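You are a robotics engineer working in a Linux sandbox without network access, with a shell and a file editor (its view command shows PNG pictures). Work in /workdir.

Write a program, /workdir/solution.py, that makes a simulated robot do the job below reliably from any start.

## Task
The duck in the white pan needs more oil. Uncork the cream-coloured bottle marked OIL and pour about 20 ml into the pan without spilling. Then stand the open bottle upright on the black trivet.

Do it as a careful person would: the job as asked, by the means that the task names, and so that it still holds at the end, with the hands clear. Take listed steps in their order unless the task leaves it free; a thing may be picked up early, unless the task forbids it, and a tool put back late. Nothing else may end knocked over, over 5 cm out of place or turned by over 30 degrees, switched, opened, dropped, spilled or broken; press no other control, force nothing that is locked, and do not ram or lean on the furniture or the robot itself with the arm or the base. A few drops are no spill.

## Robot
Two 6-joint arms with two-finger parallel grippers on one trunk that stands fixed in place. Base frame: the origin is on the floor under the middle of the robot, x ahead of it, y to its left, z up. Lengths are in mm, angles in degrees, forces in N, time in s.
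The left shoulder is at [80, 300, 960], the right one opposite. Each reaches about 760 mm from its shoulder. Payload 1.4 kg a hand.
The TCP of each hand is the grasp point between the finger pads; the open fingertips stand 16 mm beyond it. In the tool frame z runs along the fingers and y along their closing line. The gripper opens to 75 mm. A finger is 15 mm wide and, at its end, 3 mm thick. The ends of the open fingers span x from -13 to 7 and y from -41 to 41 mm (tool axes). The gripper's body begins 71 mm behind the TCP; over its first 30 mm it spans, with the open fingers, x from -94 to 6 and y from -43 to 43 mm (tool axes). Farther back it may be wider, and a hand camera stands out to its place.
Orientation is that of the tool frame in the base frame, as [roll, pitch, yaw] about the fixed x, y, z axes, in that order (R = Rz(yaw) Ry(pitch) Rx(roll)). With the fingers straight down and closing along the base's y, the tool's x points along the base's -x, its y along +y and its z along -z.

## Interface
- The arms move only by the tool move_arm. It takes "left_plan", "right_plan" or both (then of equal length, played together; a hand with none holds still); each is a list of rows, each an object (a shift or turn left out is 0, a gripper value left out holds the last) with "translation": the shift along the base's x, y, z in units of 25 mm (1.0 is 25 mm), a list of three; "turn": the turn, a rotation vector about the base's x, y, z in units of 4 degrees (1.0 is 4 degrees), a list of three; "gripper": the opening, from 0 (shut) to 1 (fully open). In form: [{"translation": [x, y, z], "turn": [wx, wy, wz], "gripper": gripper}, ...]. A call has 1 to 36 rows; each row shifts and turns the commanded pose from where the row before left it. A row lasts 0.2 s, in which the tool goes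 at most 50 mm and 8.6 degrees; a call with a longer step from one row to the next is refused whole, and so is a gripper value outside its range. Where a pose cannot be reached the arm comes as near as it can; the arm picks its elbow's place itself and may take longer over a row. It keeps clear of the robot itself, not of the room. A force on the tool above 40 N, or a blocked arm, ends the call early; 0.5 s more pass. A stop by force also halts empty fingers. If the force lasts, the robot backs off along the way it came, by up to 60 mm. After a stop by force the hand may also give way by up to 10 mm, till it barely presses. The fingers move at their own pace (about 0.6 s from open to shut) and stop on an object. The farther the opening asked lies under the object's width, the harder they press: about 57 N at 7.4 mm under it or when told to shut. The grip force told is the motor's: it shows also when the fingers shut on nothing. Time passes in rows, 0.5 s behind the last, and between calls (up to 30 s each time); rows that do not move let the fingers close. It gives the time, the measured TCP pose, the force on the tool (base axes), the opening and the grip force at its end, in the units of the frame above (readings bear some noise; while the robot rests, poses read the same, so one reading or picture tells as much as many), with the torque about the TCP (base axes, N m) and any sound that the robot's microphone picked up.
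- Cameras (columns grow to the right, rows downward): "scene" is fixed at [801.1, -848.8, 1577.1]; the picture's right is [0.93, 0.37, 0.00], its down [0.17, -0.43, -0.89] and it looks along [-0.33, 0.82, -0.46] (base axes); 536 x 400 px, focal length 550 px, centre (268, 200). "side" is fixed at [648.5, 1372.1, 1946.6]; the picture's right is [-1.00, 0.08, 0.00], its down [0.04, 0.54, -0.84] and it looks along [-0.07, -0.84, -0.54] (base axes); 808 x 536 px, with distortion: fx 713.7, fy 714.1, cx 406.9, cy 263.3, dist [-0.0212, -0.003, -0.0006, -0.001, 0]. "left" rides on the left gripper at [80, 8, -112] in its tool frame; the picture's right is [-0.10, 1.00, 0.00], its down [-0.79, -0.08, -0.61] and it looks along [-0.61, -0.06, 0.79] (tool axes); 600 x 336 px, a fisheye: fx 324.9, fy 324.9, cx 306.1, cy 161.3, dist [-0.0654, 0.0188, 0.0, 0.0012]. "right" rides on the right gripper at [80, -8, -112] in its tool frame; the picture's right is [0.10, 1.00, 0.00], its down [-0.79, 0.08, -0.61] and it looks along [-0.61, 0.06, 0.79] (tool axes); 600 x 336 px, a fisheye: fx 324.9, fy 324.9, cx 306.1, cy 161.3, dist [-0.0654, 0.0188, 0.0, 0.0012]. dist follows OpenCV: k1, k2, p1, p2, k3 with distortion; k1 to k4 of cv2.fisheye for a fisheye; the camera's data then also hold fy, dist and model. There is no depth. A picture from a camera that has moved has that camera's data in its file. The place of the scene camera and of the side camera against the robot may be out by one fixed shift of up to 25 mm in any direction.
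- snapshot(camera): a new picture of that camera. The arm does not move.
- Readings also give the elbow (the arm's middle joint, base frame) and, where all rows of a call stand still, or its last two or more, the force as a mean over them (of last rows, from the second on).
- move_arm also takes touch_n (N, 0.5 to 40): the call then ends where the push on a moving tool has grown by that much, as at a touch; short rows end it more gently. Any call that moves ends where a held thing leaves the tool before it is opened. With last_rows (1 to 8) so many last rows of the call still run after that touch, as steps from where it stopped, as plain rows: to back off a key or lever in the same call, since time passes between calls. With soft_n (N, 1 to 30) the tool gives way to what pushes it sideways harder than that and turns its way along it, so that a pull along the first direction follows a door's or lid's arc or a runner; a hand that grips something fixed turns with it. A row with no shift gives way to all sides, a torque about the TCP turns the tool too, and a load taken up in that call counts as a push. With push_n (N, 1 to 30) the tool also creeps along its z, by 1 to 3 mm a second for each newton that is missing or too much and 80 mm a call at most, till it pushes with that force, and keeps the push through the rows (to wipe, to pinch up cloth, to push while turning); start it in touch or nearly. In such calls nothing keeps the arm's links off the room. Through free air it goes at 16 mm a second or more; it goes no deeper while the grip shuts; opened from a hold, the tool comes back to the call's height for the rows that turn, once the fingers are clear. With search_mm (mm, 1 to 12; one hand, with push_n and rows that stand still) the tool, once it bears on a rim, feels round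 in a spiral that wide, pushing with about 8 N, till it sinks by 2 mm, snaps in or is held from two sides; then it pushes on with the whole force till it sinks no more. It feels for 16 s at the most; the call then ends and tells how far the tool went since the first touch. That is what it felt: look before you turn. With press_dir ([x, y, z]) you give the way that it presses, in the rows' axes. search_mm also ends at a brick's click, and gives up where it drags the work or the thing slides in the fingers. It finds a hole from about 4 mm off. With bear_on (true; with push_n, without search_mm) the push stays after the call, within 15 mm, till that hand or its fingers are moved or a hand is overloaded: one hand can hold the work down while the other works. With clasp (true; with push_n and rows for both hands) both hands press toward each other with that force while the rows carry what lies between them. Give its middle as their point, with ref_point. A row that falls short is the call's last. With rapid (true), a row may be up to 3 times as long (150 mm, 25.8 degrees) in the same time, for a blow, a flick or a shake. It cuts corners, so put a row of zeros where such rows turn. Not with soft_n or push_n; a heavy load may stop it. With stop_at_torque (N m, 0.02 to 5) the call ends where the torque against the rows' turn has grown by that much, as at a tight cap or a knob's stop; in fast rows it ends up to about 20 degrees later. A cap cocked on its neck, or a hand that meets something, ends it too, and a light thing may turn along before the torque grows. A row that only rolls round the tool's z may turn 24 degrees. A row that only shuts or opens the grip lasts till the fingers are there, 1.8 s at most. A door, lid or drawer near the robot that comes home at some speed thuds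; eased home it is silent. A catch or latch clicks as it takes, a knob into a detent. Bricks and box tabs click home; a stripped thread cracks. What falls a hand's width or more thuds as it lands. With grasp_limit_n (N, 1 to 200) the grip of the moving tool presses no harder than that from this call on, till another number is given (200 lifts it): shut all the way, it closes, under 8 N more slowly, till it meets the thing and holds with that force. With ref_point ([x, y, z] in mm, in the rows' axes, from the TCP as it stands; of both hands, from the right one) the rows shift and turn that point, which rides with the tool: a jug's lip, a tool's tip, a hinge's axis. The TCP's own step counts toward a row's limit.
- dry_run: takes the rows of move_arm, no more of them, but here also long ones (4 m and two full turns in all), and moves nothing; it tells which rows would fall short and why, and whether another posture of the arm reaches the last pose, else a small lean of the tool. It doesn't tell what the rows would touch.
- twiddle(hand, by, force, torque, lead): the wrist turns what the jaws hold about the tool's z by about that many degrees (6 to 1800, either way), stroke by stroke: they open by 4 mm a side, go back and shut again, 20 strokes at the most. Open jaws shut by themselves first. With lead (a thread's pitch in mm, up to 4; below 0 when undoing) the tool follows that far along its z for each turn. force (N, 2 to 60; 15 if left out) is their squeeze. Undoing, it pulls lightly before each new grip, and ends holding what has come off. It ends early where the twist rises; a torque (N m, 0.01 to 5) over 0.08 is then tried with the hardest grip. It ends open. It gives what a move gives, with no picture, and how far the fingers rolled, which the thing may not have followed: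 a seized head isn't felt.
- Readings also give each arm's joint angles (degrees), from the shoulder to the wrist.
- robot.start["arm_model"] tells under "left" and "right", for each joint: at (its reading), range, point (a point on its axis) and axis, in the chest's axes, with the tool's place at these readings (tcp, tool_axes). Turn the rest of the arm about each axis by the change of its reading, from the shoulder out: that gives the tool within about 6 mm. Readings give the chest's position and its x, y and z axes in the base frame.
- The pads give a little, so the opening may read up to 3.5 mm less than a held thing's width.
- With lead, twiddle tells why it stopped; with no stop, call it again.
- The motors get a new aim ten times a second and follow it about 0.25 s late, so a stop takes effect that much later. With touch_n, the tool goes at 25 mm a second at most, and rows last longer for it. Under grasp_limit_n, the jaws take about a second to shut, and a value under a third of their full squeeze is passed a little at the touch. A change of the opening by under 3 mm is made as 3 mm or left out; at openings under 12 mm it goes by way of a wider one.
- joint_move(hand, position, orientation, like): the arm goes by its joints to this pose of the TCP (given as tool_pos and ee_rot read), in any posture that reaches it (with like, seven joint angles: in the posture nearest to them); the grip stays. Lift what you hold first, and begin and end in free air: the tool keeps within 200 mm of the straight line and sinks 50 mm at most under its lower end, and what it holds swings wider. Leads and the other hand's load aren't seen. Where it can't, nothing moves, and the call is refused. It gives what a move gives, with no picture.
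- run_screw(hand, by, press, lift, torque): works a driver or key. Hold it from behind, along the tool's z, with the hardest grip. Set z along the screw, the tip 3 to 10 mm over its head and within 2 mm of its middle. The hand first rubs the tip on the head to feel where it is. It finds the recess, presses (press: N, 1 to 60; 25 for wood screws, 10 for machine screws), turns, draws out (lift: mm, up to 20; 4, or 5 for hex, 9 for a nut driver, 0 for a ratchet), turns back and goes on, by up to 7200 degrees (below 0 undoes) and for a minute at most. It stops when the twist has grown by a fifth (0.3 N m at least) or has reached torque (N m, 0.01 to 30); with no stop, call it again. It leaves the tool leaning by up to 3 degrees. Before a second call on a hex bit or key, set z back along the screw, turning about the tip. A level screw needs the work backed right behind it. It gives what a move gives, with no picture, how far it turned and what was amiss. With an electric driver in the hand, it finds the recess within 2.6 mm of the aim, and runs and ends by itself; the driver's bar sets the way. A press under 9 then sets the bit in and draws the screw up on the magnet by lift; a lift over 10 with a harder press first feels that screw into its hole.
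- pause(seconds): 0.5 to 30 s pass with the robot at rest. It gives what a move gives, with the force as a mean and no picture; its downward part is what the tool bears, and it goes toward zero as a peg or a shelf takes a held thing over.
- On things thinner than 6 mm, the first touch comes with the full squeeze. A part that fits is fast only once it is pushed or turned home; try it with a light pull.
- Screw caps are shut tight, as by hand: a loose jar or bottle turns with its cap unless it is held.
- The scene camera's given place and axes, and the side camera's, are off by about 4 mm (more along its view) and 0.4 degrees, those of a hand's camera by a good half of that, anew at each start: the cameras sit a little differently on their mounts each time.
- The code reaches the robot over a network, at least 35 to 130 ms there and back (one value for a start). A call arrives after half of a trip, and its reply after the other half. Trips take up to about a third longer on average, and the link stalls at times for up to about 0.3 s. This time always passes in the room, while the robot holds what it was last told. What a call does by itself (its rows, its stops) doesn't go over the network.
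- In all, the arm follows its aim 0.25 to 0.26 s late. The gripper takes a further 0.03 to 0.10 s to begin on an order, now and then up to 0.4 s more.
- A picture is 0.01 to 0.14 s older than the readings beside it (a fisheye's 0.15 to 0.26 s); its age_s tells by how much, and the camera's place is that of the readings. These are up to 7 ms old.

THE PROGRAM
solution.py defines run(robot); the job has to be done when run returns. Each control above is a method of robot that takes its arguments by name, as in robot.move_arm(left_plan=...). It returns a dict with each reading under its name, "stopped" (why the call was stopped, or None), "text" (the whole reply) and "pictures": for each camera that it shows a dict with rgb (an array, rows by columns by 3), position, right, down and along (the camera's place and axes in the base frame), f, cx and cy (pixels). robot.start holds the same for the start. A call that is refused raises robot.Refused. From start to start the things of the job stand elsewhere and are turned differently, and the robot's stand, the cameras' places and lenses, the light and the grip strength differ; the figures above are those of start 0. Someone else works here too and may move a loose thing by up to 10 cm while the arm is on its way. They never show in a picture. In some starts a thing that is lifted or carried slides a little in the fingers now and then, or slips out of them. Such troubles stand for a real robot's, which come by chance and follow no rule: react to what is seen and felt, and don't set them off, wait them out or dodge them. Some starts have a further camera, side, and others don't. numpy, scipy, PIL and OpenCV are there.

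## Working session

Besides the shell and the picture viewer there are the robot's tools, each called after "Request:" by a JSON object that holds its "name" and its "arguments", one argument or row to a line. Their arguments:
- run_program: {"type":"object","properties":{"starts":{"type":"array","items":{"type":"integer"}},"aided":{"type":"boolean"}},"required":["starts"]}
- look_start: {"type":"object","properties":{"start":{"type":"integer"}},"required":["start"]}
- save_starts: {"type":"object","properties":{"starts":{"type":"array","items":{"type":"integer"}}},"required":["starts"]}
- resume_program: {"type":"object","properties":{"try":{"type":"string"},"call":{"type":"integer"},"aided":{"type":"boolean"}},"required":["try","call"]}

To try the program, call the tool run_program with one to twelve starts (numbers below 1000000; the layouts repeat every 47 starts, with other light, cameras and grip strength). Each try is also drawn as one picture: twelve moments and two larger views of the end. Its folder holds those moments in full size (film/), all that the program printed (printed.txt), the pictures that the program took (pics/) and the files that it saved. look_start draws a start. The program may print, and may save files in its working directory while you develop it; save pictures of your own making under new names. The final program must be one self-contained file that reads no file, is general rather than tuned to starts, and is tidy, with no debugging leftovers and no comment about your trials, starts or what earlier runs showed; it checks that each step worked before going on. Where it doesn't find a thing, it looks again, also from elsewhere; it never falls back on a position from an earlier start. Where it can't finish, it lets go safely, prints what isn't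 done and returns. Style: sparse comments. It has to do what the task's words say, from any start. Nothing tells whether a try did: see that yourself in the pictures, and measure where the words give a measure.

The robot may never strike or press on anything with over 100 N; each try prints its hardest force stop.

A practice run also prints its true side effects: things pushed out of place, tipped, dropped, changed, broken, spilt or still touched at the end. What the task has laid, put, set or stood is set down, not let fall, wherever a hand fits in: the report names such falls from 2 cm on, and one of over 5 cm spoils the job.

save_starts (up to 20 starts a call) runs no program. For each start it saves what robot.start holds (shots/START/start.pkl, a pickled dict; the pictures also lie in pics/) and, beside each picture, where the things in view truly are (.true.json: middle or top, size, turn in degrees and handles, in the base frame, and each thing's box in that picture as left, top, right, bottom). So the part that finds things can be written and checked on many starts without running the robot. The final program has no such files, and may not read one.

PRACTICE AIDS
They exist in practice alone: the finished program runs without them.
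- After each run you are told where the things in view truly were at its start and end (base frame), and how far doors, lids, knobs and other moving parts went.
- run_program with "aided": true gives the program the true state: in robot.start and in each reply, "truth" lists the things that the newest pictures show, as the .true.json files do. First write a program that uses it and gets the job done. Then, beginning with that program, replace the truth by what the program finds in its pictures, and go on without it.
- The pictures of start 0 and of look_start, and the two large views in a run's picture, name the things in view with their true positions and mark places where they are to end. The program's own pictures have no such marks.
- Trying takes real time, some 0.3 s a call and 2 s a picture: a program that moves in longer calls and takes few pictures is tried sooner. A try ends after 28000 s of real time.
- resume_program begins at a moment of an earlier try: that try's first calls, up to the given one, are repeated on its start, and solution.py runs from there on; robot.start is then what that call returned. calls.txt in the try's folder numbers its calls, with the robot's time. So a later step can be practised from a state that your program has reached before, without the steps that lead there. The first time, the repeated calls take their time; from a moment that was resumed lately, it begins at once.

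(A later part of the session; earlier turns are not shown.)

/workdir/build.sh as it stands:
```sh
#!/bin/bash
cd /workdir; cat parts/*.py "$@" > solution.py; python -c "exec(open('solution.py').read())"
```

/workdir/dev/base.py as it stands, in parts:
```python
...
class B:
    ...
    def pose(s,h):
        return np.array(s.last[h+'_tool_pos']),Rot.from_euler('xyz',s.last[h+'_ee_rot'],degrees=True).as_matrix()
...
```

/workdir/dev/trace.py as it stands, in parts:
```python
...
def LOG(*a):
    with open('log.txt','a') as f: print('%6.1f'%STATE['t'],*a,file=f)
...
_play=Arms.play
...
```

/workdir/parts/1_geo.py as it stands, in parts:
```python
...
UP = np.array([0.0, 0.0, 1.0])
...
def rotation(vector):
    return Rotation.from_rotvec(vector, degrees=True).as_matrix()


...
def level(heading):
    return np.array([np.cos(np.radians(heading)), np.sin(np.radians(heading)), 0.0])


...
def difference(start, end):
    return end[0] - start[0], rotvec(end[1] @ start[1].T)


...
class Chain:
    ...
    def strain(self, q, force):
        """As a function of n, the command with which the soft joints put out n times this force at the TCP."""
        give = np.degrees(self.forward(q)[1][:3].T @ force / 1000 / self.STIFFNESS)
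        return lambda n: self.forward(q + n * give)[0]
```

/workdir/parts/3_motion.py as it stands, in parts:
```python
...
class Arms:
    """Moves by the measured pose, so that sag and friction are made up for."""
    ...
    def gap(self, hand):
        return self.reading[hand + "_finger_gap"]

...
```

Request:
{"name": "resume_program", "arguments": {
  "try": "024_start5",
  "call": 39,
  "aided": true
}}

```text
start 5: the program ran to its end; ended at 54 s after 5 calls; force stops 0; side effects: oil is still touched; picture: runs/027_start5/film.png
truly, at the start (base frame, mm): oil bottle middle [514.0, -132.0, 976.0], turned 63.0 degrees; shallow casserole pan middle [770.0, -60.0, 934.0], turned -90.0 degrees; trivet top [460.0, 27.0, 918.0], turned -108.0 degrees; trivet middle [460.0, 27.0, 909.0], turned -108.0 degrees; hob power key middle [624.0, 60.0, 905.0], slid to -0.0 (shut 0.0, open 2.0); cork stopper middle [514.0, -132.0, 1055.0], turned 63.0 degrees; top drawer unit drawer middle [640.0, 400.0, 777.0], slid to 0.0 (shut 0.0, open 635.0); slotted turner middle [758.0, 267.0, 916.0], turned -2.0 degrees; minus key middle [624.0, 15.0, 905.0], slid to -0.0 (shut 0.0, open 2.0); steel mixing bowl middle [715.0, 450.0, 950.0], turned -90.0 degrees
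truly, at the end (base frame, mm): oil bottle middle [447.0, -133.0, 1068.0], turned 91.0 degrees; shallow casserole pan middle [770.0, -60.0, 934.0], turned -90.0 degrees; trivet top [460.0, 27.0, 918.0], turned -108.0 degrees; cork stopper middle [412.0, -104.0, 1133.0], turned 96.0 degrees; trivet middle [460.0, 27.0, 909.0], turned -108.0 degrees; middle zone key middle [624.0, -145.0, 905.0], slid to -0.0 (shut 0.0, open 2.0); left zone key middle [624.0, -90.0, 905.0], slid to -0.0 (shut 0.0, open 2.0); right zone key middle [624.0, -200.0, 905.0], slid to -0.0 (shut 0.0, open 2.0); plus key middle [624.0, -25.0, 905.0], slid to -0.0 (shut 0.0, open 2.0); duck piece middle [665.0, -86.0, 921.0], turned -90.0 degrees; duck piece middle [680.0, -140.0, 921.0], turned -90.0 degrees; minus key middle [624.0, 15.0, 905.0], slid to -0.0 (shut 0.0, open 2.0); duck piece middle [690.0, -104.0, 923.0], turned -90.0 degrees; duck piece middle [685.0, -57.0, 919.0], turned -90.0 degrees; duck piece middle [668.0, 4.0, 924.0], turned -90.0 degrees; duck piece middle [704.0, -158.0, 924.0], turned -90.0 degrees
truly, parts that move: hob power key slides from 0 (shut) to 2 (open) mm: -0 at the start, -0 to -0 on the way, -0 at the end; top drawer unit drawer slides from 0 (shut) to 635 (open) mm: 0 at the start, 0 to 0 on the way, 0 at the end; minus key slides from 0 (shut) to 2 (open) mm: -0 at the start, -0 to -0 on the way, -0 at the end; right zone key slides from 0 (shut) to 2 (open) mm: -0 at the start, -0 to -0 on the way, -0 at the end; middle zone key slides from 0 (shut) to 2 (open) mm: -0 at the start, -0 to -0 on the way, -0 at the end; left zone key slides from 0 (shut) to 2 (open) mm: -0 at the start, -0 to -0 on the way, -0 at the end; plus key slides from 0 (shut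) to 2 (open) mm: -0 at the start, -0 to -0 on the way, -0 at the end
```

```bash
cd /workdir && cut -c1-200 runs/027_start5/log.txt
```

```text
  45.5 (4, 0) (4, 0)
  45.5      left [-1.  -0.2  0.9] [-0.1  0.2 -0.1] [-4.5, 3.5, -9.0] [-0.06, -0.12, 0.04] 24.8
  45.5      right [ 1.  -2.6 -1.8] [-0.3  0.1 -0.6] [-6.0, 2.0, -3.8] [0.18, 0.13, -0.04] 42.8
  45.5       [([440.0, -111.0, 1100.0], 94.0, 34), ([400.0, -89.0, 1165.0], 94.0, 34)]
  45.5 twist
  50.6 (np.float64(4.0), 0) (10, 24.0)
  50.6      left [-1.  -0.4 -1. ] [ 0.4  0.9 -0.5] [4.9, -1.4, 0.8] [0.1, 0.16, -0.13] 24.8
  50.6      right [ 0.7 -3.8 -3.8] [-1.3 -0.1 -0.7] [-1.3, -0.4, 0.0] [0.15, 0.09, 0.12] 42.8
  50.6       [([440.0, -114.0, 1098.0], 93.0, 35), ([401.0, -91.0, 1163.0], 95.0, 35)]
  50.6 rock side
  54.2    ! stopped in row 16 (left hand): the held thing left the tool; the commanded pose is now the measured one ['stopped in row 16 (left hand): the held thing left the tool; the commanded pose is
  54.2 a move was stopped: stopped in row 16 (left hand): the held thing left the tool; the commanded pose is now the measured one
```

```bash
cd /workdir && cat > dev/exp1.py <<'EOF'

def _run(robot):
    arms=Arms(robot)
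    u=rotation(28*level(230))[:,2]
    p0={h:arms.pose(h) for h in arms.chain}
    def go(marks,lift=0):
        st={'left':arms.strain('left',u),'right':arms.strain('right',-u)}
        paths={h:lambda n,s=s:(s(n)[0]+lift*n*UP,s(n)[1]) for h,s in st.items()}
        try: _play(arms,paths,marks)
        except Trouble as e: pass
        r=arms.reading
        LOG(max(marks))
        for h in st: LOG('    ',h,*difference(p0[h],arms.pose(h)),r[h+'_contact_force'],r[h+'_wrist_torque'],arms.gap(h))
        T=robot.snapshot(camera='scene')['truth']; LOG('     ',[(t['centre'],t['yaw'],t['tilt']) for t in T if t['name'] in('oil bottle','cork stopper')])
        return 'pop' in r['text'] or arms.gap('left')<18
    go([0,2,4])
    for F in (24,27,30,33,36,39,42,45):
        if arms.reading['stopped']: go([0,2,4])
        rise=np.linspace(4,F,int(np.ceil((F-4)/6.5))+1)
        if go(np.r_[rise,rise[::-1]]): break
EOF
./build.sh dev/trace.py dev/exp1.py
```

```text
(no output)
```

Request:
{"name": "resume_program", "arguments": {
  "try": "024_start4",
  "call": 33,
  "aided": true
}}

```text
start 4: the program crashed; ended at 49 s after 7 calls; force stops 0; side effects: oil is still touched; oil/cap is still touched; picture: runs/028_start4/film.png
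truly, at the start (base frame, mm): oil bottle middle [451.0, -75.0, 976.0], turned 77.0 degrees; shallow casserole pan middle [770.0, 40.0, 934.0], turned -90.0 degrees; trivet top [476.0, 121.0, 918.0], turned 66.0 degrees; trivet middle [476.0, 121.0, 909.0], turned 66.0 degrees; hob power key middle [624.0, 160.0, 905.0], slid to -0.0 (shut 0.0, open 2.0); minus key middle [624.0, 115.0, 905.0], slid to -0.0 (shut 0.0, open 2.0); cork stopper middle [451.0, -75.0, 1055.0], turned 77.0 degrees; plus key middle [624.0, 75.0, 905.0], slid to -0.0 (shut 0.0, open 2.0); duck piece middle [668.0, 104.0, 924.0], turned -90.0 degrees; duck piece middle [698.0, 143.0, 924.0], turned -90.0 degrees; slotted turner middle [758.0, 367.0, 916.0], turned -2.0 degrees; duck piece middle [691.0, 106.0, 920.0], turned -90.0 degrees
truly, at the end (base frame, mm): oil bottle middle [429.0, -123.0, 1089.0], turned -172.0 degrees; shallow casserole pan middle [770.0, 40.0, 934.0], turned -90.0 degrees; trivet top [476.0, 121.0, 918.0], turned 66.0 degrees; cork stopper middle [400.0, -98.0, 1158.0], turned -172.0 degrees; right zone key middle [624.0, -100.0, 905.0], slid to -0.0 (shut 0.0, open 2.0); middle zone key middle [624.0, -45.0, 905.0], slid to -0.0 (shut 0.0, open 2.0); trivet middle [476.0, 121.0, 909.0], turned 66.0 degrees; left zone key middle [624.0, 10.0, 905.0], slid to -0.0 (shut 0.0, open 2.0); duck piece middle [680.0, -40.0, 921.0], turned -90.0 degrees; duck piece middle [665.0, 14.0, 921.0], turned -90.0 degrees; duck piece middle [704.0, -58.0, 924.0], turned -90.0 degrees; plus key middle [624.0, 75.0, 905.0], slid to -0.0 (shut 0.0, open 2.0); duck piece middle [690.0, -4.0, 923.0], turned -90.0 degrees; duck piece middle [704.0, -20.0, 920.0], turned -90.0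 degrees; duck piece middle [720.0, -68.0, 921.0], turned -90.0 degrees; duck piece middle [685.0, 43.0, 919.0], turned -90.0 degrees
truly, parts that move: hob power key slides from 0 (shut) to 2 (open) mm: -0 at the start, -0 to -0 on the way, -0 at the end; minus key slides from 0 (shut) to 2 (open) mm: -0 at the start, -0 to -0 on the way, -0 at the end; plus key slides from 0 (shut) to 2 (open) mm: -0 at the start, -0 to -0 on the way, -0 at the end; right zone key slides from 0 (shut) to 2 (open) mm: -0 at the start, -0 to -0 on the way, -0 at the end; middle zone key slides from 0 (shut) to 2 (open) mm: -0 at the start, -0 to -0 on the way, -0 at the end; left zone key slides from 0 (shut) to 2 (open) mm: -0 at the start, -0 to -0 on the way, -0 at the end
Traceback (most recent call last):
  File "solution.py", line 854, in run
    try: _run(Spy(robot))
         ~~~~^^^^^^^^^^^^
  File "solution.py", line 875, in _run
    if go(np.r_[rise,rise[::-1]]): break
       ~~^^^^^^^^^^^^^^^^^^^^^^^^
  File "solution.py", line 864, in go
    try: _play(arms,paths,marks)
         ~~~~~^^^^^^^^^^^^^^^^^^
  File "solution.py", line 485, in play
    self.reading = self.robot.move_arm(**{key: rows[first:first + 36] for key, rows in plans.items()})
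                   ~~~~~~~~~~~~~~~~~~~^^^^^^^^^^^^^^^^^^^^^^^^^^^^^^^^^^^^^^^^^^^^^^^^^^^^^^^^^^^^^^^^
  File "solution.py", line 815, in f
    x=getattr(s.r,k)(**kw); STATE['t']=x.get('t',STATE['t']); STATE['last']=x
Refused: row 1 steps farther than a row can; nothing moved
```

```bash
cd /workdir && cut -c1-200 runs/028_start4/log.txt
```

```text
  43.7 4
  43.7      left [-0.2 -0.2  1.2] [-0.1  0.1 -0.1] [-0.6, 1.0, -2.7] [-0.06, -0.14, 0.0] 24.8
  43.7      right [ 1.3 -2.5 -1.1] [-0.3 -0.1 -0.3] [0.6, 0.6, -0.5] [0.16, 0.19, -0.01] 48.4
  43.7       [([432.0, -121.0, 1091.0], -172.0, 28), ([403.0, -97.0, 1161.0], -172.0, 28)]
  46.1 24.0
  46.1      left [-0.7 -1.9  0. ] [ 0.  -0.3  0.2] [8.5, -5.8, 3.7] [0.09, 0.16, -0.11] 24.8
  46.1      right [ 1.1 -4.8 -2. ] [-1.6 -0.6 -0.4] [0.9, -1.8, 2.5] [0.18, -0.05, 0.2] 48.4
  46.1       [([432.0, -125.0, 1090.0], -172.0, 30), ([402.0, -99.0, 1159.0], -172.0, 30)]
  48.6 27.0
  48.6      left [-3.2 -0.4 -0.8] [ 0.4  0.3 -0.1] [4.3, -3.0, -0.3] [0.11, 0.14, -0.08] 24.8
  48.6      right [-1.7 -3.6 -3.7] [-1.  -0.2 -0.3] [-3.8, 0.4, -2.2] [0.02, 0.11, 0.05] 48.4
  48.6       [([429.0, -123.0, 1089.0], -172.0, 29), ([400.0, -98.0, 1158.0], -172.0, 29)]
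```

```bash
cd /workdir; ls; ls dev parts; cat build.sh; cat parts/1_geo.py; cat parts/3_motion.py
```

```text
build.sh
dev
parts
pics
runs
shots
solution.py
start0
dev:
base.py
bott.png
cam.py
exp1.py
exp2.py
fits.py
kin.py
layouts.npy
lib.py
mont.py
opt.py
quick.py
scan.py
scan2.py
scene0.png
scene1.png
sets.pkl
show.py
side0.png
sum.sh
t1.py
t10.py
t11.py
t12.py
t13.py
t14.py
t2.py
t3.py
t4.py
t5.py
t6.py
t7.py
t8.py
t9.py
table.py
trace.py
v.png
v1.png
z.py
z2.py

parts:
1_geo.py
2_vision.py
3_motion.py
4_job.py
#!/bin/bash
cd /workdir; cat parts/*.py "$@" > solution.py; python -c "exec(open('solution.py').read())"
"""Uncork the oil bottle, pour about 20 ml into the pan, stand the bottle on the trivet.

Lengths are in mm and angles in degrees, in the base frame. A pose is (position, rotation matrix).
"""
from functools import cached_property
from itertools import product

import cv2
import numpy as np
from scipy.ndimage import gaussian_filter, maximum_filter
from scipy.spatial.transform import Rotation

UP = np.array([0.0, 0.0, 1.0])
COUNTER_Z = 900.0
TRIVET_Z, TRIVET_RADIUS = 918.0, 90.0
PAN_RIM_Z, PAN_RADIUS = 963.0, 150.0
LIP_HEIGHT, CORK_HEIGHT = 152.0, 161.0  # over the bottle's foot
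BOTTLE_WEIGHT = 3.0  # N
# Grips on the standing bottle: (TCP short of its axis, TCP over its foot, pitch of the fingers).
GRIP = 6.0, 98.0, 10.0  # leaves the lip in view of the hand's camera
PINCH = 7.0, 170.0, 42.0  # on the cork, clear of the lip and of the other hand


class Trouble(Exception):
    """A step of the job did not work."""


# ---------------------------------------------------------------- geometry

def unit(v):
    return v / (np.linalg.norm(v, axis=-1, keepdims=True) + 1e-12)


def rotation(vector):
    return Rotation.from_rotvec(vector, degrees=True).as_matrix()


def rotvec(matrix):
    return Rotation.from_matrix(matrix).as_rotvec(degrees=True)


def level(heading):
    return np.array([np.cos(np.radians(heading)), np.sin(np.radians(heading)), 0.0])


def bearing(v):
    return np.degrees(np.arctan2(v[1], v[0]))


def lean(axis):
    return np.degrees(np.arccos(np.clip(axis[2], -1, 1)))


def hand_axes(heading, pitch, roll=0.0):
    """Tool axes with the fingers pointing along heading and pitch degrees below level."""
    z = level(heading) * np.cos(np.radians(pitch)) - UP * np.sin(np.radians(pitch))
    y = level(heading + 90)
    return np.column_stack([np.cross(y, z), y, z]) @ rotation(roll * UP)


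def hold(back, height, pitch, heading=0.0):
    """The hand's pose in the frame of a standing thing."""
    return height * UP - back * level(heading), hand_axes(heading, pitch)


def compose(outer, inner):
    return outer[0] + outer[1] @ inner[0], outer[1] @ inner[1]


def inverse(pose):
    return -pose[1].T @ pose[0], pose[1].T


def difference(start, end):
    return end[0] - start[0], rotvec(end[1] @ start[1].T)


def apart(a, b):
    return np.linalg.norm((a - b)[:2])


class Chain:
    """Kinematics of one arm."""

    JOINTS = [0, 1, 3, 4, 5, 6]
    STIFFNESS = np.array([80.0, 80.0, 80.0, 10.0, 10.0, 10.0])  # N m / rad

    def __init__(self, start, hand):
        model, chest = start["arm_model"][hand], np.array(start["chest position"])
        self.zero = np.array(model["at"])[self.JOINTS]
        self.limits = np.array(model["range"])[self.JOINTS]
        self.points = np.array(model["point"])[self.JOINTS] + chest
        self.axes = unit(np.array(model["axis"])[self.JOINTS])
        self.tool = (np.array(model["tcp"]) + chest,
                     Rotation.from_matrix(np.array(model["tool_axes"]).T).as_matrix())
        self.shoulder = self.points[0]

    def forward(self, q):
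        """The tool pose and the Jacobian (shift rows, then turn rows, per radian)."""
        link, points, axes = (np.zeros(3), np.eye(3)), [], []
        for point, axis, angle in zip(self.points, self.axes, q - self.zero):
            points.append(link[0] + link[1] @ point)
            axes.append(link[1] @ axis)
            turn = rotation(axis * angle)
            link = compose(link, (point - turn @ point, turn))
        tool = compose(link, self.tool)
        return tool, np.vstack([np.cross(axes, tool[0] - points).T, np.transpose(axes)])

    def solve(self, pose):
        """Joint angles for a pose, or None."""
        q, scale = np.array([0.0, 20, 110, 0, 90, 0]), np.array([1, 1, 1, 200, 200, 200.0])
        for _ in range(30):
            (p, axes), jacobian = self.forward(q)
            error = scale * np.r_[pose[0] - p, np.radians(rotvec(pose[1] @ axes.T))]
            if np.linalg.norm(error) < 0.5:
                return q
            jacobian = scale[:, None] * jacobian
            step = np.degrees(np.linalg.solve(jacobian.T @ jacobian + 25 * np.eye(6), jacobian.T @ error))
            q = np.clip(q + step * min(1, 20 / np.abs(step).max()), *self.limits.T)
        return None

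    def margin(self, *poses):
        """Degrees left to the nearest joint limit, straight elbow or folded wrist; below 0 if out of reach."""
        least = 90.0
        for pose in poses:
            q = self.solve(pose)
            if q is None:
                return -1.0
            least = min(least, *(q - self.limits[:, 0]), *(self.limits[:, 1] - q), q[2] - 32, 80 - abs(q[4] - 90))
        return least

    def strain(self, q, force):
        """As a function of n, the command with which the soft joints put out n times this force at the TCP."""
        give = np.degrees(self.forward(q)[1][:3].T @ force / 1000 / self.STIFFNESS)
        return lambda n: self.forward(q + n * give)[0]


# ---------------------------------------------------------------- motion

def steps_of(path, marks):
    poses = [path(mark) for mark in marks]
    return list(map(difference, poses, poses[1:]))


class Arms:
    """Moves by the measured pose, so that sag and friction are made up for."""

    def __init__(self, robot):
        self.robot, self.reading = robot, robot.start
        self.chain = {hand: Chain(robot.start, hand) for hand in ("left", "right")}

    def pose(self, hand):
        return (np.array(self.reading[hand + "_tool_pos"]),
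                Rotation.from_euler("xyz", self.reading[hand + "_ee_rot"], degrees=True).as_matrix())

    def joints(self, hand):
        return np.array(self.reading[hand + "_joint angles"])[Chain.JOINTS]

    def gap(self, hand):
        return self.reading[hand + "_finger_gap"]

    def look(self, camera):
        picture = self.robot.snapshot(camera=camera)["pictures"][camera]
        if camera in self.chain:
            return View(picture, self.pose(camera), self.gap(camera))
        return View(picture)

    def wait(self, seconds):
        self.reading = self.robot.pause(seconds=seconds)

    def play(self, paths, marks):
        """Step the command along paths (hand: function from a mark to a pose), a row from mark to mark."""
        plans = {hand + "_plan": [{"translation": (shift / 25).tolist(), "turn": (turn / 4).tolist()}
                                  for shift, turn in steps_of(path, marks)] for hand, path in paths.items()}
        for first in range(0, len(marks) - 1, 36):
            self.reading = self.robot.move_arm(**{key: rows[first:first + 36] for key, rows in plans.items()})
            if self.reading["stopped"]:
                raise Trouble("a move was stopped: %s" % self.reading["stopped"])

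    def follow(self, paths, pace, rest):
        """Play paths from 0 to 1 with a soft start and end."""
        size = 8 / pace * max(max(np.linalg.norm(shift) / 40, np.linalg.norm(turn) / 7)
                              for path in paths.values() for shift, turn in steps_of(path, np.linspace(0, 1, 9)))
        count = 1 if size < 0.35 else int(np.ceil(size + 1.5))
        shares = np.minimum(np.minimum(np.arange(1, count + 1), np.arange(count, 0, -1)), 2.5)
        self.play(paths, np.r_[0, np.cumsum(shares) / shares.sum(), np.ones(rest)])

    def shift(self, pace=1.0, rest=0, **moves):
        """Shift and turn the commanded poses, hand=(shift, turn)."""
        self.follow({hand: lambda s, move=move: (s * move[0], rotation(s * move[1]))
                     for hand, move in moves.items()}, pace, rest)

    def go(self, pace=1.0, exact=False, **targets):
        """Move straight to the poses, hand=pose; with exact, correct what is left and come to rest."""
        for attempt in range(4 if exact else 1):
            errors = {hand: difference(self.pose(hand), target) for hand, target in targets.items()}
            if attempt and all(np.linalg.norm(shift) < 3 and np.linalg.norm(turn) < 1 for shift, turn in errors.values()):
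                break
            self.shift(pace, rest=int(exact), **errors)
        if exact and any(np.linalg.norm(self.pose(hand)[0] - target[0]) > 15 for hand, target in targets.items()):
            raise Trouble("a hand did not get where it should")

    def swing(self, **targets):
        """Move to the poses by turning the joints evenly, which keeps them off their limits."""
        paths = {}
        for hand, target in targets.items():
            chain, start, end = self.chain[hand], self.joints(hand), self.chain[hand].solve(target)
            if end is None:
                raise Trouble("a pose is out of reach")
            paths[hand] = lambda s, chain=chain, start=start, end=end: chain.forward(start + s * (end - start))[0]
        self.follow(paths, 1.0, 1)

    def strain(self, hand, force):
        return self.chain[hand].strain(self.joints(hand), force)

    def grip(self, hand, opening):
        self.reading = self.robot.move_arm(**{hand + "_plan": [{"gripper": opening / 75}, {"translation": [0, 0, 0]}]})
        return self.gap(hand)

    def lower(self, hand, depth):
        """Go down in small steps till the hand no longer follows."""
        start, axes = self.pose(hand)
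        heights = [start[2]]
        while start[2] - heights[-1] < depth:
            shift, turn = difference(self.pose(hand), (start, axes))
            self.shift(**{hand: (np.r_[0.7 * shift[:2], -6], 0.7 * turn)})
            heights.append(self.pose(hand)[0][2])
            if len(heights) > 4 and heights[-4] - heights[-1] < 6:
                return
        raise Trouble("nothing was met on the way down")
```

```bash
cd /workdir; cat parts/2_vision.py
```

```text
# ---------------------------------------------------------------- pictures

def ramp(x, low, high):
    return np.clip((x - low) / (high - low), 0, 1)


def sample(image, pixels):
    flat = pixels.reshape(-1, pixels.shape[-2], 2).astype(np.float32)
    values = cv2.remap(image, flat, None, cv2.INTER_LINEAR, borderMode=cv2.BORDER_REPLICATE)
    return values.reshape(pixels.shape[:-1] + image.shape[2:])


class View:
    """A picture with its camera; for a hand's camera also the hand's pose and opening."""

    def __init__(self, picture, hand=None, gap=None):
        self.rgb = np.asarray(picture["rgb"], np.float32)[..., :3]
        self.eye = np.array(picture["position"], float)
        self.axes = Rotation.from_matrix([picture[key] for key in ("right", "down", "along")]).as_matrix()
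        self.focal = np.array([picture["f"], picture.get("fy", picture["f"])])
        self.middle = np.array([picture["cx"], picture["cy"]])
        self.dist = picture.get("dist", [0.0] * 5)
        self.fisheye = picture.get("model") == "fisheye"
        self.hand, self.gap = hand, gap

    def project(self, points):
        x, y, z = np.moveaxis((points - self.eye) @ self.axes.T, -1, 0)
        k = self.dist
        if self.fisheye:
            r = np.hypot(x, y) + 1e-9
            angle = np.arctan2(r, z)
            gain = angle * np.polyval([k[3], k[2], k[1], k[0], 1], angle ** 2) / r
        else:
            z = np.maximum(z, 1e-3)
            r2 = np.minimum((x * x + y * y) / z ** 2, 1.5)
            gain = np.polyval([k[4], k[1], k[0], 1], r2) / z
        return np.stack([x * gain, y * gain], -1) * self.focal + self.middle

    def sees(self, points):
        """Which points lie in the picture and not behind the camera's own gripper."""
        u, v = np.moveaxis(self.project(points), -1, 0)
        seen = (u > 2) & (v > 2) & (u < self.rgb.shape[1] - 3) & (v < self.rgb.shape[0] - 3)
        if self.hand is not None:
            eye, ray = (self.eye - self.hand[0]) @ self.hand[1], (points - self.eye) @ self.hand[1]
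            length = np.linalg.norm(ray, axis=-1)
            for reach in range(78, 190, 6):
                x, y, z = np.moveaxis(eye + ray * (reach / length)[..., None], -1, 0)
                out = np.abs(y) - self.gap / 2
                finger = (z < 18) & (x > 0.93 * z - 30) & (out > 0) & (out < 9 - 0.25 * z)
                body = (z < -66) & (np.abs(y) < 55)
                seen &= ~((finger | body) & (x < 10) & (reach < length))
        return seen

    @cached_property
    def colour(self):
        """Log brightness, red-green and yellow-blue, scaled so that faint changes of hue count."""
        r, g, b = np.moveaxis(np.log(self.rgb + 30), -1, 0)
        return np.dstack([gaussian_filter((r + g + b) / 3, 0.7),
                          gaussian_filter(2.5 * (r - g), 1.0), gaussian_filter(2.0 * ((r + g) / 2 - b), 1.0)])

    @cached_property
    def tensor(self):
        dv, du = np.gradient(self.colour, axis=(0, 1))
        return np.dstack([(du * du).sum(-1), (dv * dv).sum(-1), (du * dv).sum(-1)])

    def edge(self, pixels, normals):
        """The strength of edges across the normals, less that of edges along them."""
        uu, vv, uv = np.moveaxis(sample(self.tensor, pixels), -1, 0)
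        nu, nv = np.moveaxis(normals, -1, 0)
        return np.sqrt(np.maximum((uu - vv) * (nu * nu - nv * nv) + 4 * uv * nu * nv - 0.4 * (uu + vv), 0))

    @cached_property
    def woodiness(self):
        r, g, b = np.moveaxis(gaussian_filter(self.rgb, (0.6, 0.6, 0)), -1, 0)
        hue = (g - b) / np.maximum(r - b, 1)
        return ramp((r - b) / (r + 10), 0.15, 0.45) * ramp(hue, 0.18, 0.33) * ramp(hue, 0.8, 0.65)


# ---------------------------------------------------------------- the bottle and its cork

def surface(profile, aspect=1.0, power=2.0):
    """Points and normals of a body whose superelliptic section follows a (radius, height) profile."""
    profile = np.array(profile, float)
    rings = np.vstack([np.linspace(a, b, int(np.linalg.norm(b - a) / 3) + 1, endpoint=False)
                       for a, b in zip(profile, profile[1:])] + [profile[-1]])
    angles = np.linspace(0, 2 * np.pi, 48, endpoint=False)
    section = np.column_stack([np.cos(angles), np.sin(angles), 0 * angles])
    section = section / (np.abs(section) ** power).sum(1, keepdims=True) ** (1 / power) * [1, aspect, 0]
    points = rings[:, :1, None] * section + rings[:, 1:, None] * UP
    return points, unit(np.cross(np.roll(points, -1, 1) - np.roll(points, 1, 1), np.gradient(points, axis=0)))


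PROFILE = [(20, 0), (22.5, 0.3), (24, 1.5), (24.5, 4), (24.5, 106), (23.7, 112), (20.8, 118), (11.3, 131),
           (11.2, 146), (12.5, 148), (12.5, 151), (12, 151.8), (10.5, 152)]
BOTTLE = [surface(PROFILE, 43 / 49, 5.4)]
CORKED = [surface(PROFILE[:-2], 43 / 49, 5.4),
          surface([(11, 153.9), (12.2, 154), (12.7, 155), (13.5, 166), (12.9, 168), (11.5, 169), (9, 169.2)])]


def outline(shapes, pose, view):
    """The visible points of the shapes' silhouette, their pixels and the normals in the picture."""
    eye, found = (view.eye - pose[0]) @ pose[1], []
    for points, normals in shapes:
        both = np.concatenate([points, normals], -1)
        facing = ((points - eye) * normals).sum(-1)
        for a, b, fa, fb in ((both, np.roll(both, 1, 1), facing, np.roll(facing, 1, 1)),
                             (both[1:], both[:-1], facing[1:], facing[:-1])):
            cut = fa * fb < 0
            found.append(a[cut] + (b[cut] - a[cut]) * (fa[cut] / (fa[cut] - fb[cut]))[:, None])
    found = np.vstack(found)
    points, normals = pose[0] + found[:, :3] @ pose[1].T, found[:, 3:] @ pose[1].T
    seen = view.sees(points)
    points, normals = points[seen], normals[seen]
    pixels = view.project(points)
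    cell = 1.5 * view.focal[0] / np.linalg.norm(pose[0] + 100 * pose[1][:, 2] - view.eye)
    _, kept = np.unique((pixels // cell) @ [1, 4096], return_index=True)
    return points[kept], pixels[kept], unit(view.project(points[kept] + normals[kept]) - pixels[kept])


def support(shapes, pose, view):
    """How well the picture's edges bear out the silhouette, from 0 to 1."""
    _, pixels, normals = outline(shapes, pose, view)
    if len(pixels) < 20:
        return 0.0
    before, on, beyond = view.edge(pixels + np.array([-1.5, 0, 1.5])[:, None, None] * normals, normals)
    return float(np.mean(on / (0.015 + np.maximum(on, np.maximum(before, beyond))) * ramp(on / (1e-6 + np.maximum(before, beyond)), 0.6, 1.3)))


def fit(shapes, pose, view, spread, widths=(4, 3, 2, 1.5, 1, 1), prior=None):
    """Draw the silhouette onto the edges. spread: how far shift (mm) and turn (degrees) may be off the prior."""
    prior = prior or pose
    stiffness = 4 / np.square(spread)
    for width in widths:
        points, pixels, normals = outline(shapes, pose, view)
        if len(pixels) < 20:
            break
        offsets = np.linspace(-2.5, 2.5, 21) * max(width, 1.2)
        strength = view.edge(pixels[:, None] + offsets[:, None] * normals[:, None], normals[:, None])
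        near = np.exp(-0.5 * (offsets / (1.5 * width)) ** 2)
        likely = strength ** 2 * (strength / (0.01 + maximum_filter(strength, (1, 7)))) ** 2 / (strength + 0.03) ** 1.5 * near
        total = likely.sum(1) + 1e-9
        wanted = likely @ offsets / total
        weight = total / (total + 0.1) / (1 + (wanted / width) ** 2)
        pivot = pose[0] + 100 * pose[1][:, 2]
        motions = [axis + 0 * points for axis in pose[1].T] + [np.radians(np.cross(axis, points - pivot)) for axis in pose[1].T]
        jacobian = ((view.project(points + np.array(motions)) - pixels) * normals).sum(-1)
        off = np.r_[(prior[0] + 100 * prior[1][:, 2] - pivot) @ pose[1], rotvec(pose[1].T @ prior[1])]
        step = np.linalg.solve((jacobian * weight) @ jacobian.T + np.diag(stiffness),
                               jacobian @ (weight * wanted) + stiffness * off)
        axes = pose[1] @ rotation(step[3:])
        pose = pivot + pose[1] @ step[:3] - 100 * axes[:, 2], axes
    return pose


def cork_candidates(view, places, count):
    """The places of a grid at which the picture shows a cork-sized spot of wood."""
    pixels = view.project(places)
    scale = view.focal[0] / np.linalg.norm(places - view.eye, axis=-1)[..., None]
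    sums = cv2.integral(view.woodiness, sdepth=cv2.CV_32F)

    def total(half):
        return sum(du * dv * sample(sums, pixels + 0.5 + half * scale * [du, dv]) for du in (-1, 1) for dv in (-1, 1))

    score = (total(8) / 256 - (total(26) - total(17)) / 1548) / scale[..., 0] ** 2 * view.sees(places)
    peaks = (score == maximum_filter(score, 9)) & (score > max(0.15, 0.5 * score.max()))
    return places[peaks][np.argsort(-score[peaks])[:count]]


def grid(origin, first, second):
    return origin + first[:, None] + second[None]


def plane(xs, ys, z):
    return grid(z * UP, np.outer(xs, [1, 0, 0]), np.outer(ys, [0, 1, 0]))


def cork_of(pose):
    return pose[0] + CORK_HEIGHT * pose[1][:, 2]


def best_fit(shapes, starts, view, spread):
    """The support and the pose of the best fit from any of the starting poses."""
    def ranked(pairs, widths):
        poses = [(fit(shapes, pose, view, spread, widths, start), start) for pose, start in pairs]
        return sorted(((support(shapes, pose, view), pose, start) for pose, start in poses), key=lambda r: -r[0])

    rough = ranked([(start, start) for start in starts], (3, 2, 1.5))
    fine = ranked([(pose, start) for _, pose, start in rough[:6]], (2, 1.5, 1, 1, 1))
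    return fine[0][:2] if fine else (0.0, None)


def bottle_starts(view, corks, axes, yaws=(0,), ranges=(1,), leans=(0,)):
    for cork, yaw, scale, tip in product(corks, yaws, ranges, leans):
        turned = rotation(tip * view.axes[2]) @ axes @ rotation(yaw * UP)
        yield view.eye + scale * (cork - view.eye) - CORK_HEIGHT * turned[:, 2], turned


def search_bottle(view):
    """Look for the corked bottle all over the front of the counter."""
    corks = cork_candidates(view, plane(np.arange(300, 720, 4), np.arange(-480, 400, 4), COUNTER_Z + CORK_HEIGHT), 4)
    if view.hand is None:
        return best_fit(CORKED, bottle_starts(view, corks, np.eye(3), range(0, 180, 30)), view, [10, 10, 4, 1, 1, 20])
    starts = bottle_starts(view, corks[:2], np.eye(3), range(0, 180, 30), (0.8, 0.9, 1, 1.1, 1.22))
    return best_fit(CORKED, starts, view, [25, 25, 25, 4, 4, 20])


def across(view, reach, step):
    steps = np.arange(-reach, reach + step / 2, step)
    return grid(0, np.outer(steps, view.axes[0]), np.outer(steps, view.axes[1]))


def snapped(view, shapes, starts, reach, count):
    """The starting poses, shifted across the view to where their silhouettes meet most edges."""
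    for place, axes in starts:
        shifts = across(view, reach, 2 * np.linalg.norm(place + 100 * axes[:, 2] - view.eye) / view.focal[0])
        points, _, normals = outline(shapes, (place, axes), view)
        if len(points) > 20:
            strength = view.edge(view.project(points[::3] + shifts[..., None, :]), normals[::3])
            score = (strength / (strength + 0.03)).mean(-1)
            peaks = score == maximum_filter(score, 5)
            yield from ((place + shift, axes) for shift in shifts[peaks][np.argsort(-score[peaks])[:count]])


def measure_corked(view, guess, reach, yaws=(0,), twist=1):
    """Fit the corked bottle within reach of where it is expected; it may lean otherwise than expected."""
    corks = cork_candidates(view, cork_of(guess) + across(view, reach, 2), 2)
    starts = bottle_starts(view, corks, guess[1], yaws, (0.8, 0.87, 0.94, 1, 1.07, 1.15), (-8, -4, 0, 4, 8))
    return best_fit(CORKED, snapped(view, CORKED, starts, 6, 1), view, [25, 25, 25, 3, 3, twist])


def measure_close(view, shapes, guess):
    """Fit shapes that are nearly where they are expected."""
    starts = bottle_starts(view, [cork_of(guess)], guess[1], (0,), (0.9, 0.95, 1, 1.05, 1.1), (-2, 0, 2))
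    return best_fit(shapes, snapped(view, shapes, starts, 14, 2), view, [10, 10, 10, 0.5, 0.5, 0.5])


def measure_open(view, guess):
    starts = bottle_starts(view, [cork_of(guess)], guess[1], (0,), (0.9, 1, 1.1), (-6, 0, 6))
    return best_fit(BOTTLE, snapped(view, BOTTLE, starts, 55, 2), view, [25, 25, 25, 4, 4, 6])


def measure_held(view, guess):
    """The bottle in the hand whose camera took the picture; it may have slid or swivelled between the pads."""
    starts = [compose(view.hand, compose((depth * UP, rotation([0, swivel, 0])), compose(guess, (slide * UP, np.eye(3)))))
              for slide in (-18, -12, -6, 0, 6) for depth in (-7, 0, 7) for swivel in (-9, 0, 9)]
    score, pose = best_fit(BOTTLE, starts, view, [4, 4, 8, 4, 4, 2])
    return score, compose(inverse(view.hand), pose) if pose else guess


# ---------------------------------------------------------------- the trivet and the pan

def find_disc(view, feature, radius, skirt, places):
    """The score (0 to 1) and the middle of the level disc that the feature fills best, among the places."""
    spokes = np.array([level(angle) for angle in range(0, 360, 10)])
    scores = []
    for chunk in np.array_split(places, len(places) // 2000 + 1):
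        middle = chunk[:, None]
        hem = np.clip(2 * (unit((view.eye - middle) * [1, 1, 0]) * spokes).sum(-1, keepdims=True), 0, 1) * skirt * UP
        contrast = sum(np.clip(sample(feature, view.project(middle + (1 - band) * radius * spokes))
                               - sample(feature, view.project(middle + (1 + band) * radius * spokes - hem)), -0.5, 1)
                       for band in (0.05, 0.14)) / 2
        seen = view.sees(middle + radius * spokes)
        scores.append((contrast * seen).sum(1) / np.maximum(seen.sum(1), 0.6 * len(spokes)))
    scores = np.concatenate(scores)
    weights = np.maximum(scores - scores.max() + 0.03, 0) * (np.linalg.norm(places - places[scores.argmax()], axis=1) < 40)
    return scores.max(), weights @ places / weights.sum()


def find_round(view, feature, radius, skirt, region):
    """A hand's camera is placed less surely, so there the distance is judged by the size."""
    places = region.reshape(-1, 3)
    scales = [1] if view.hand is None else [0.8, 0.9, 1, 1.12, 1.25]
    score, middle = find_disc(view, feature, radius, skirt, np.vstack([view.eye + s * (places - view.eye) for s in scales]))
    steps = np.arange(-15, 16, 3.0)
    places = (middle + plane(steps, steps, 0)).reshape(-1, 3)
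    scales = [1] if view.hand is None else np.linspace(0.9, 1.1, 11)
    return find_disc(view, feature, radius, skirt, np.vstack([view.eye + s * (places - view.eye) for s in scales]))


def find_trivet(view):
    darkness = -gaussian_filter(view.colour[..., 0], 0.7) / 0.8
    return find_round(view, darkness, TRIVET_RADIUS, 14, plane(np.arange(330, 660, 10), np.arange(-400, 500, 10), TRIVET_Z))


def find_pan(view):
    r, g, b = np.moveaxis(gaussian_filter(view.rgb, (1, 1, 0)), -1, 0)
    creaminess = (np.minimum(r, g) - b) / (np.maximum(r, g) + 60) / 0.1
    return find_round(view, creaminess, PAN_RADIUS, 0, plane(np.arange(600, 1000, 12), np.arange(-450, 300, 12), PAN_RIM_Z))


def clutter(view, spot):
    """How much edge the counter shows round a spot."""
    steps = np.arange(-50, 51, 2.0)
    points = (spot + plane(steps, steps, 0)).reshape(-1, 3)
    points = points[view.sees(points)]
    if len(points) < 0.4 * len(steps) ** 2:
        return np.inf
    return np.sqrt(np.percentile(sample(view.tensor, view.project(points))[:, :2].sum(-1), 99))


# ---------------------------------------------------------------- the oil

def change(first, second):
    """How far each pixel lies outside the range of its neighbours in the other picture."""
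    kernel = np.ones((3, 3), np.uint8)
    outside = [np.maximum(a - cv2.dilate(b, kernel), cv2.erode(b, kernel) - a) for a, b in ((first, second), (second, first))]
    return cv2.blur(np.maximum(np.maximum(*outside), 0).max(-1), (3, 3))
```

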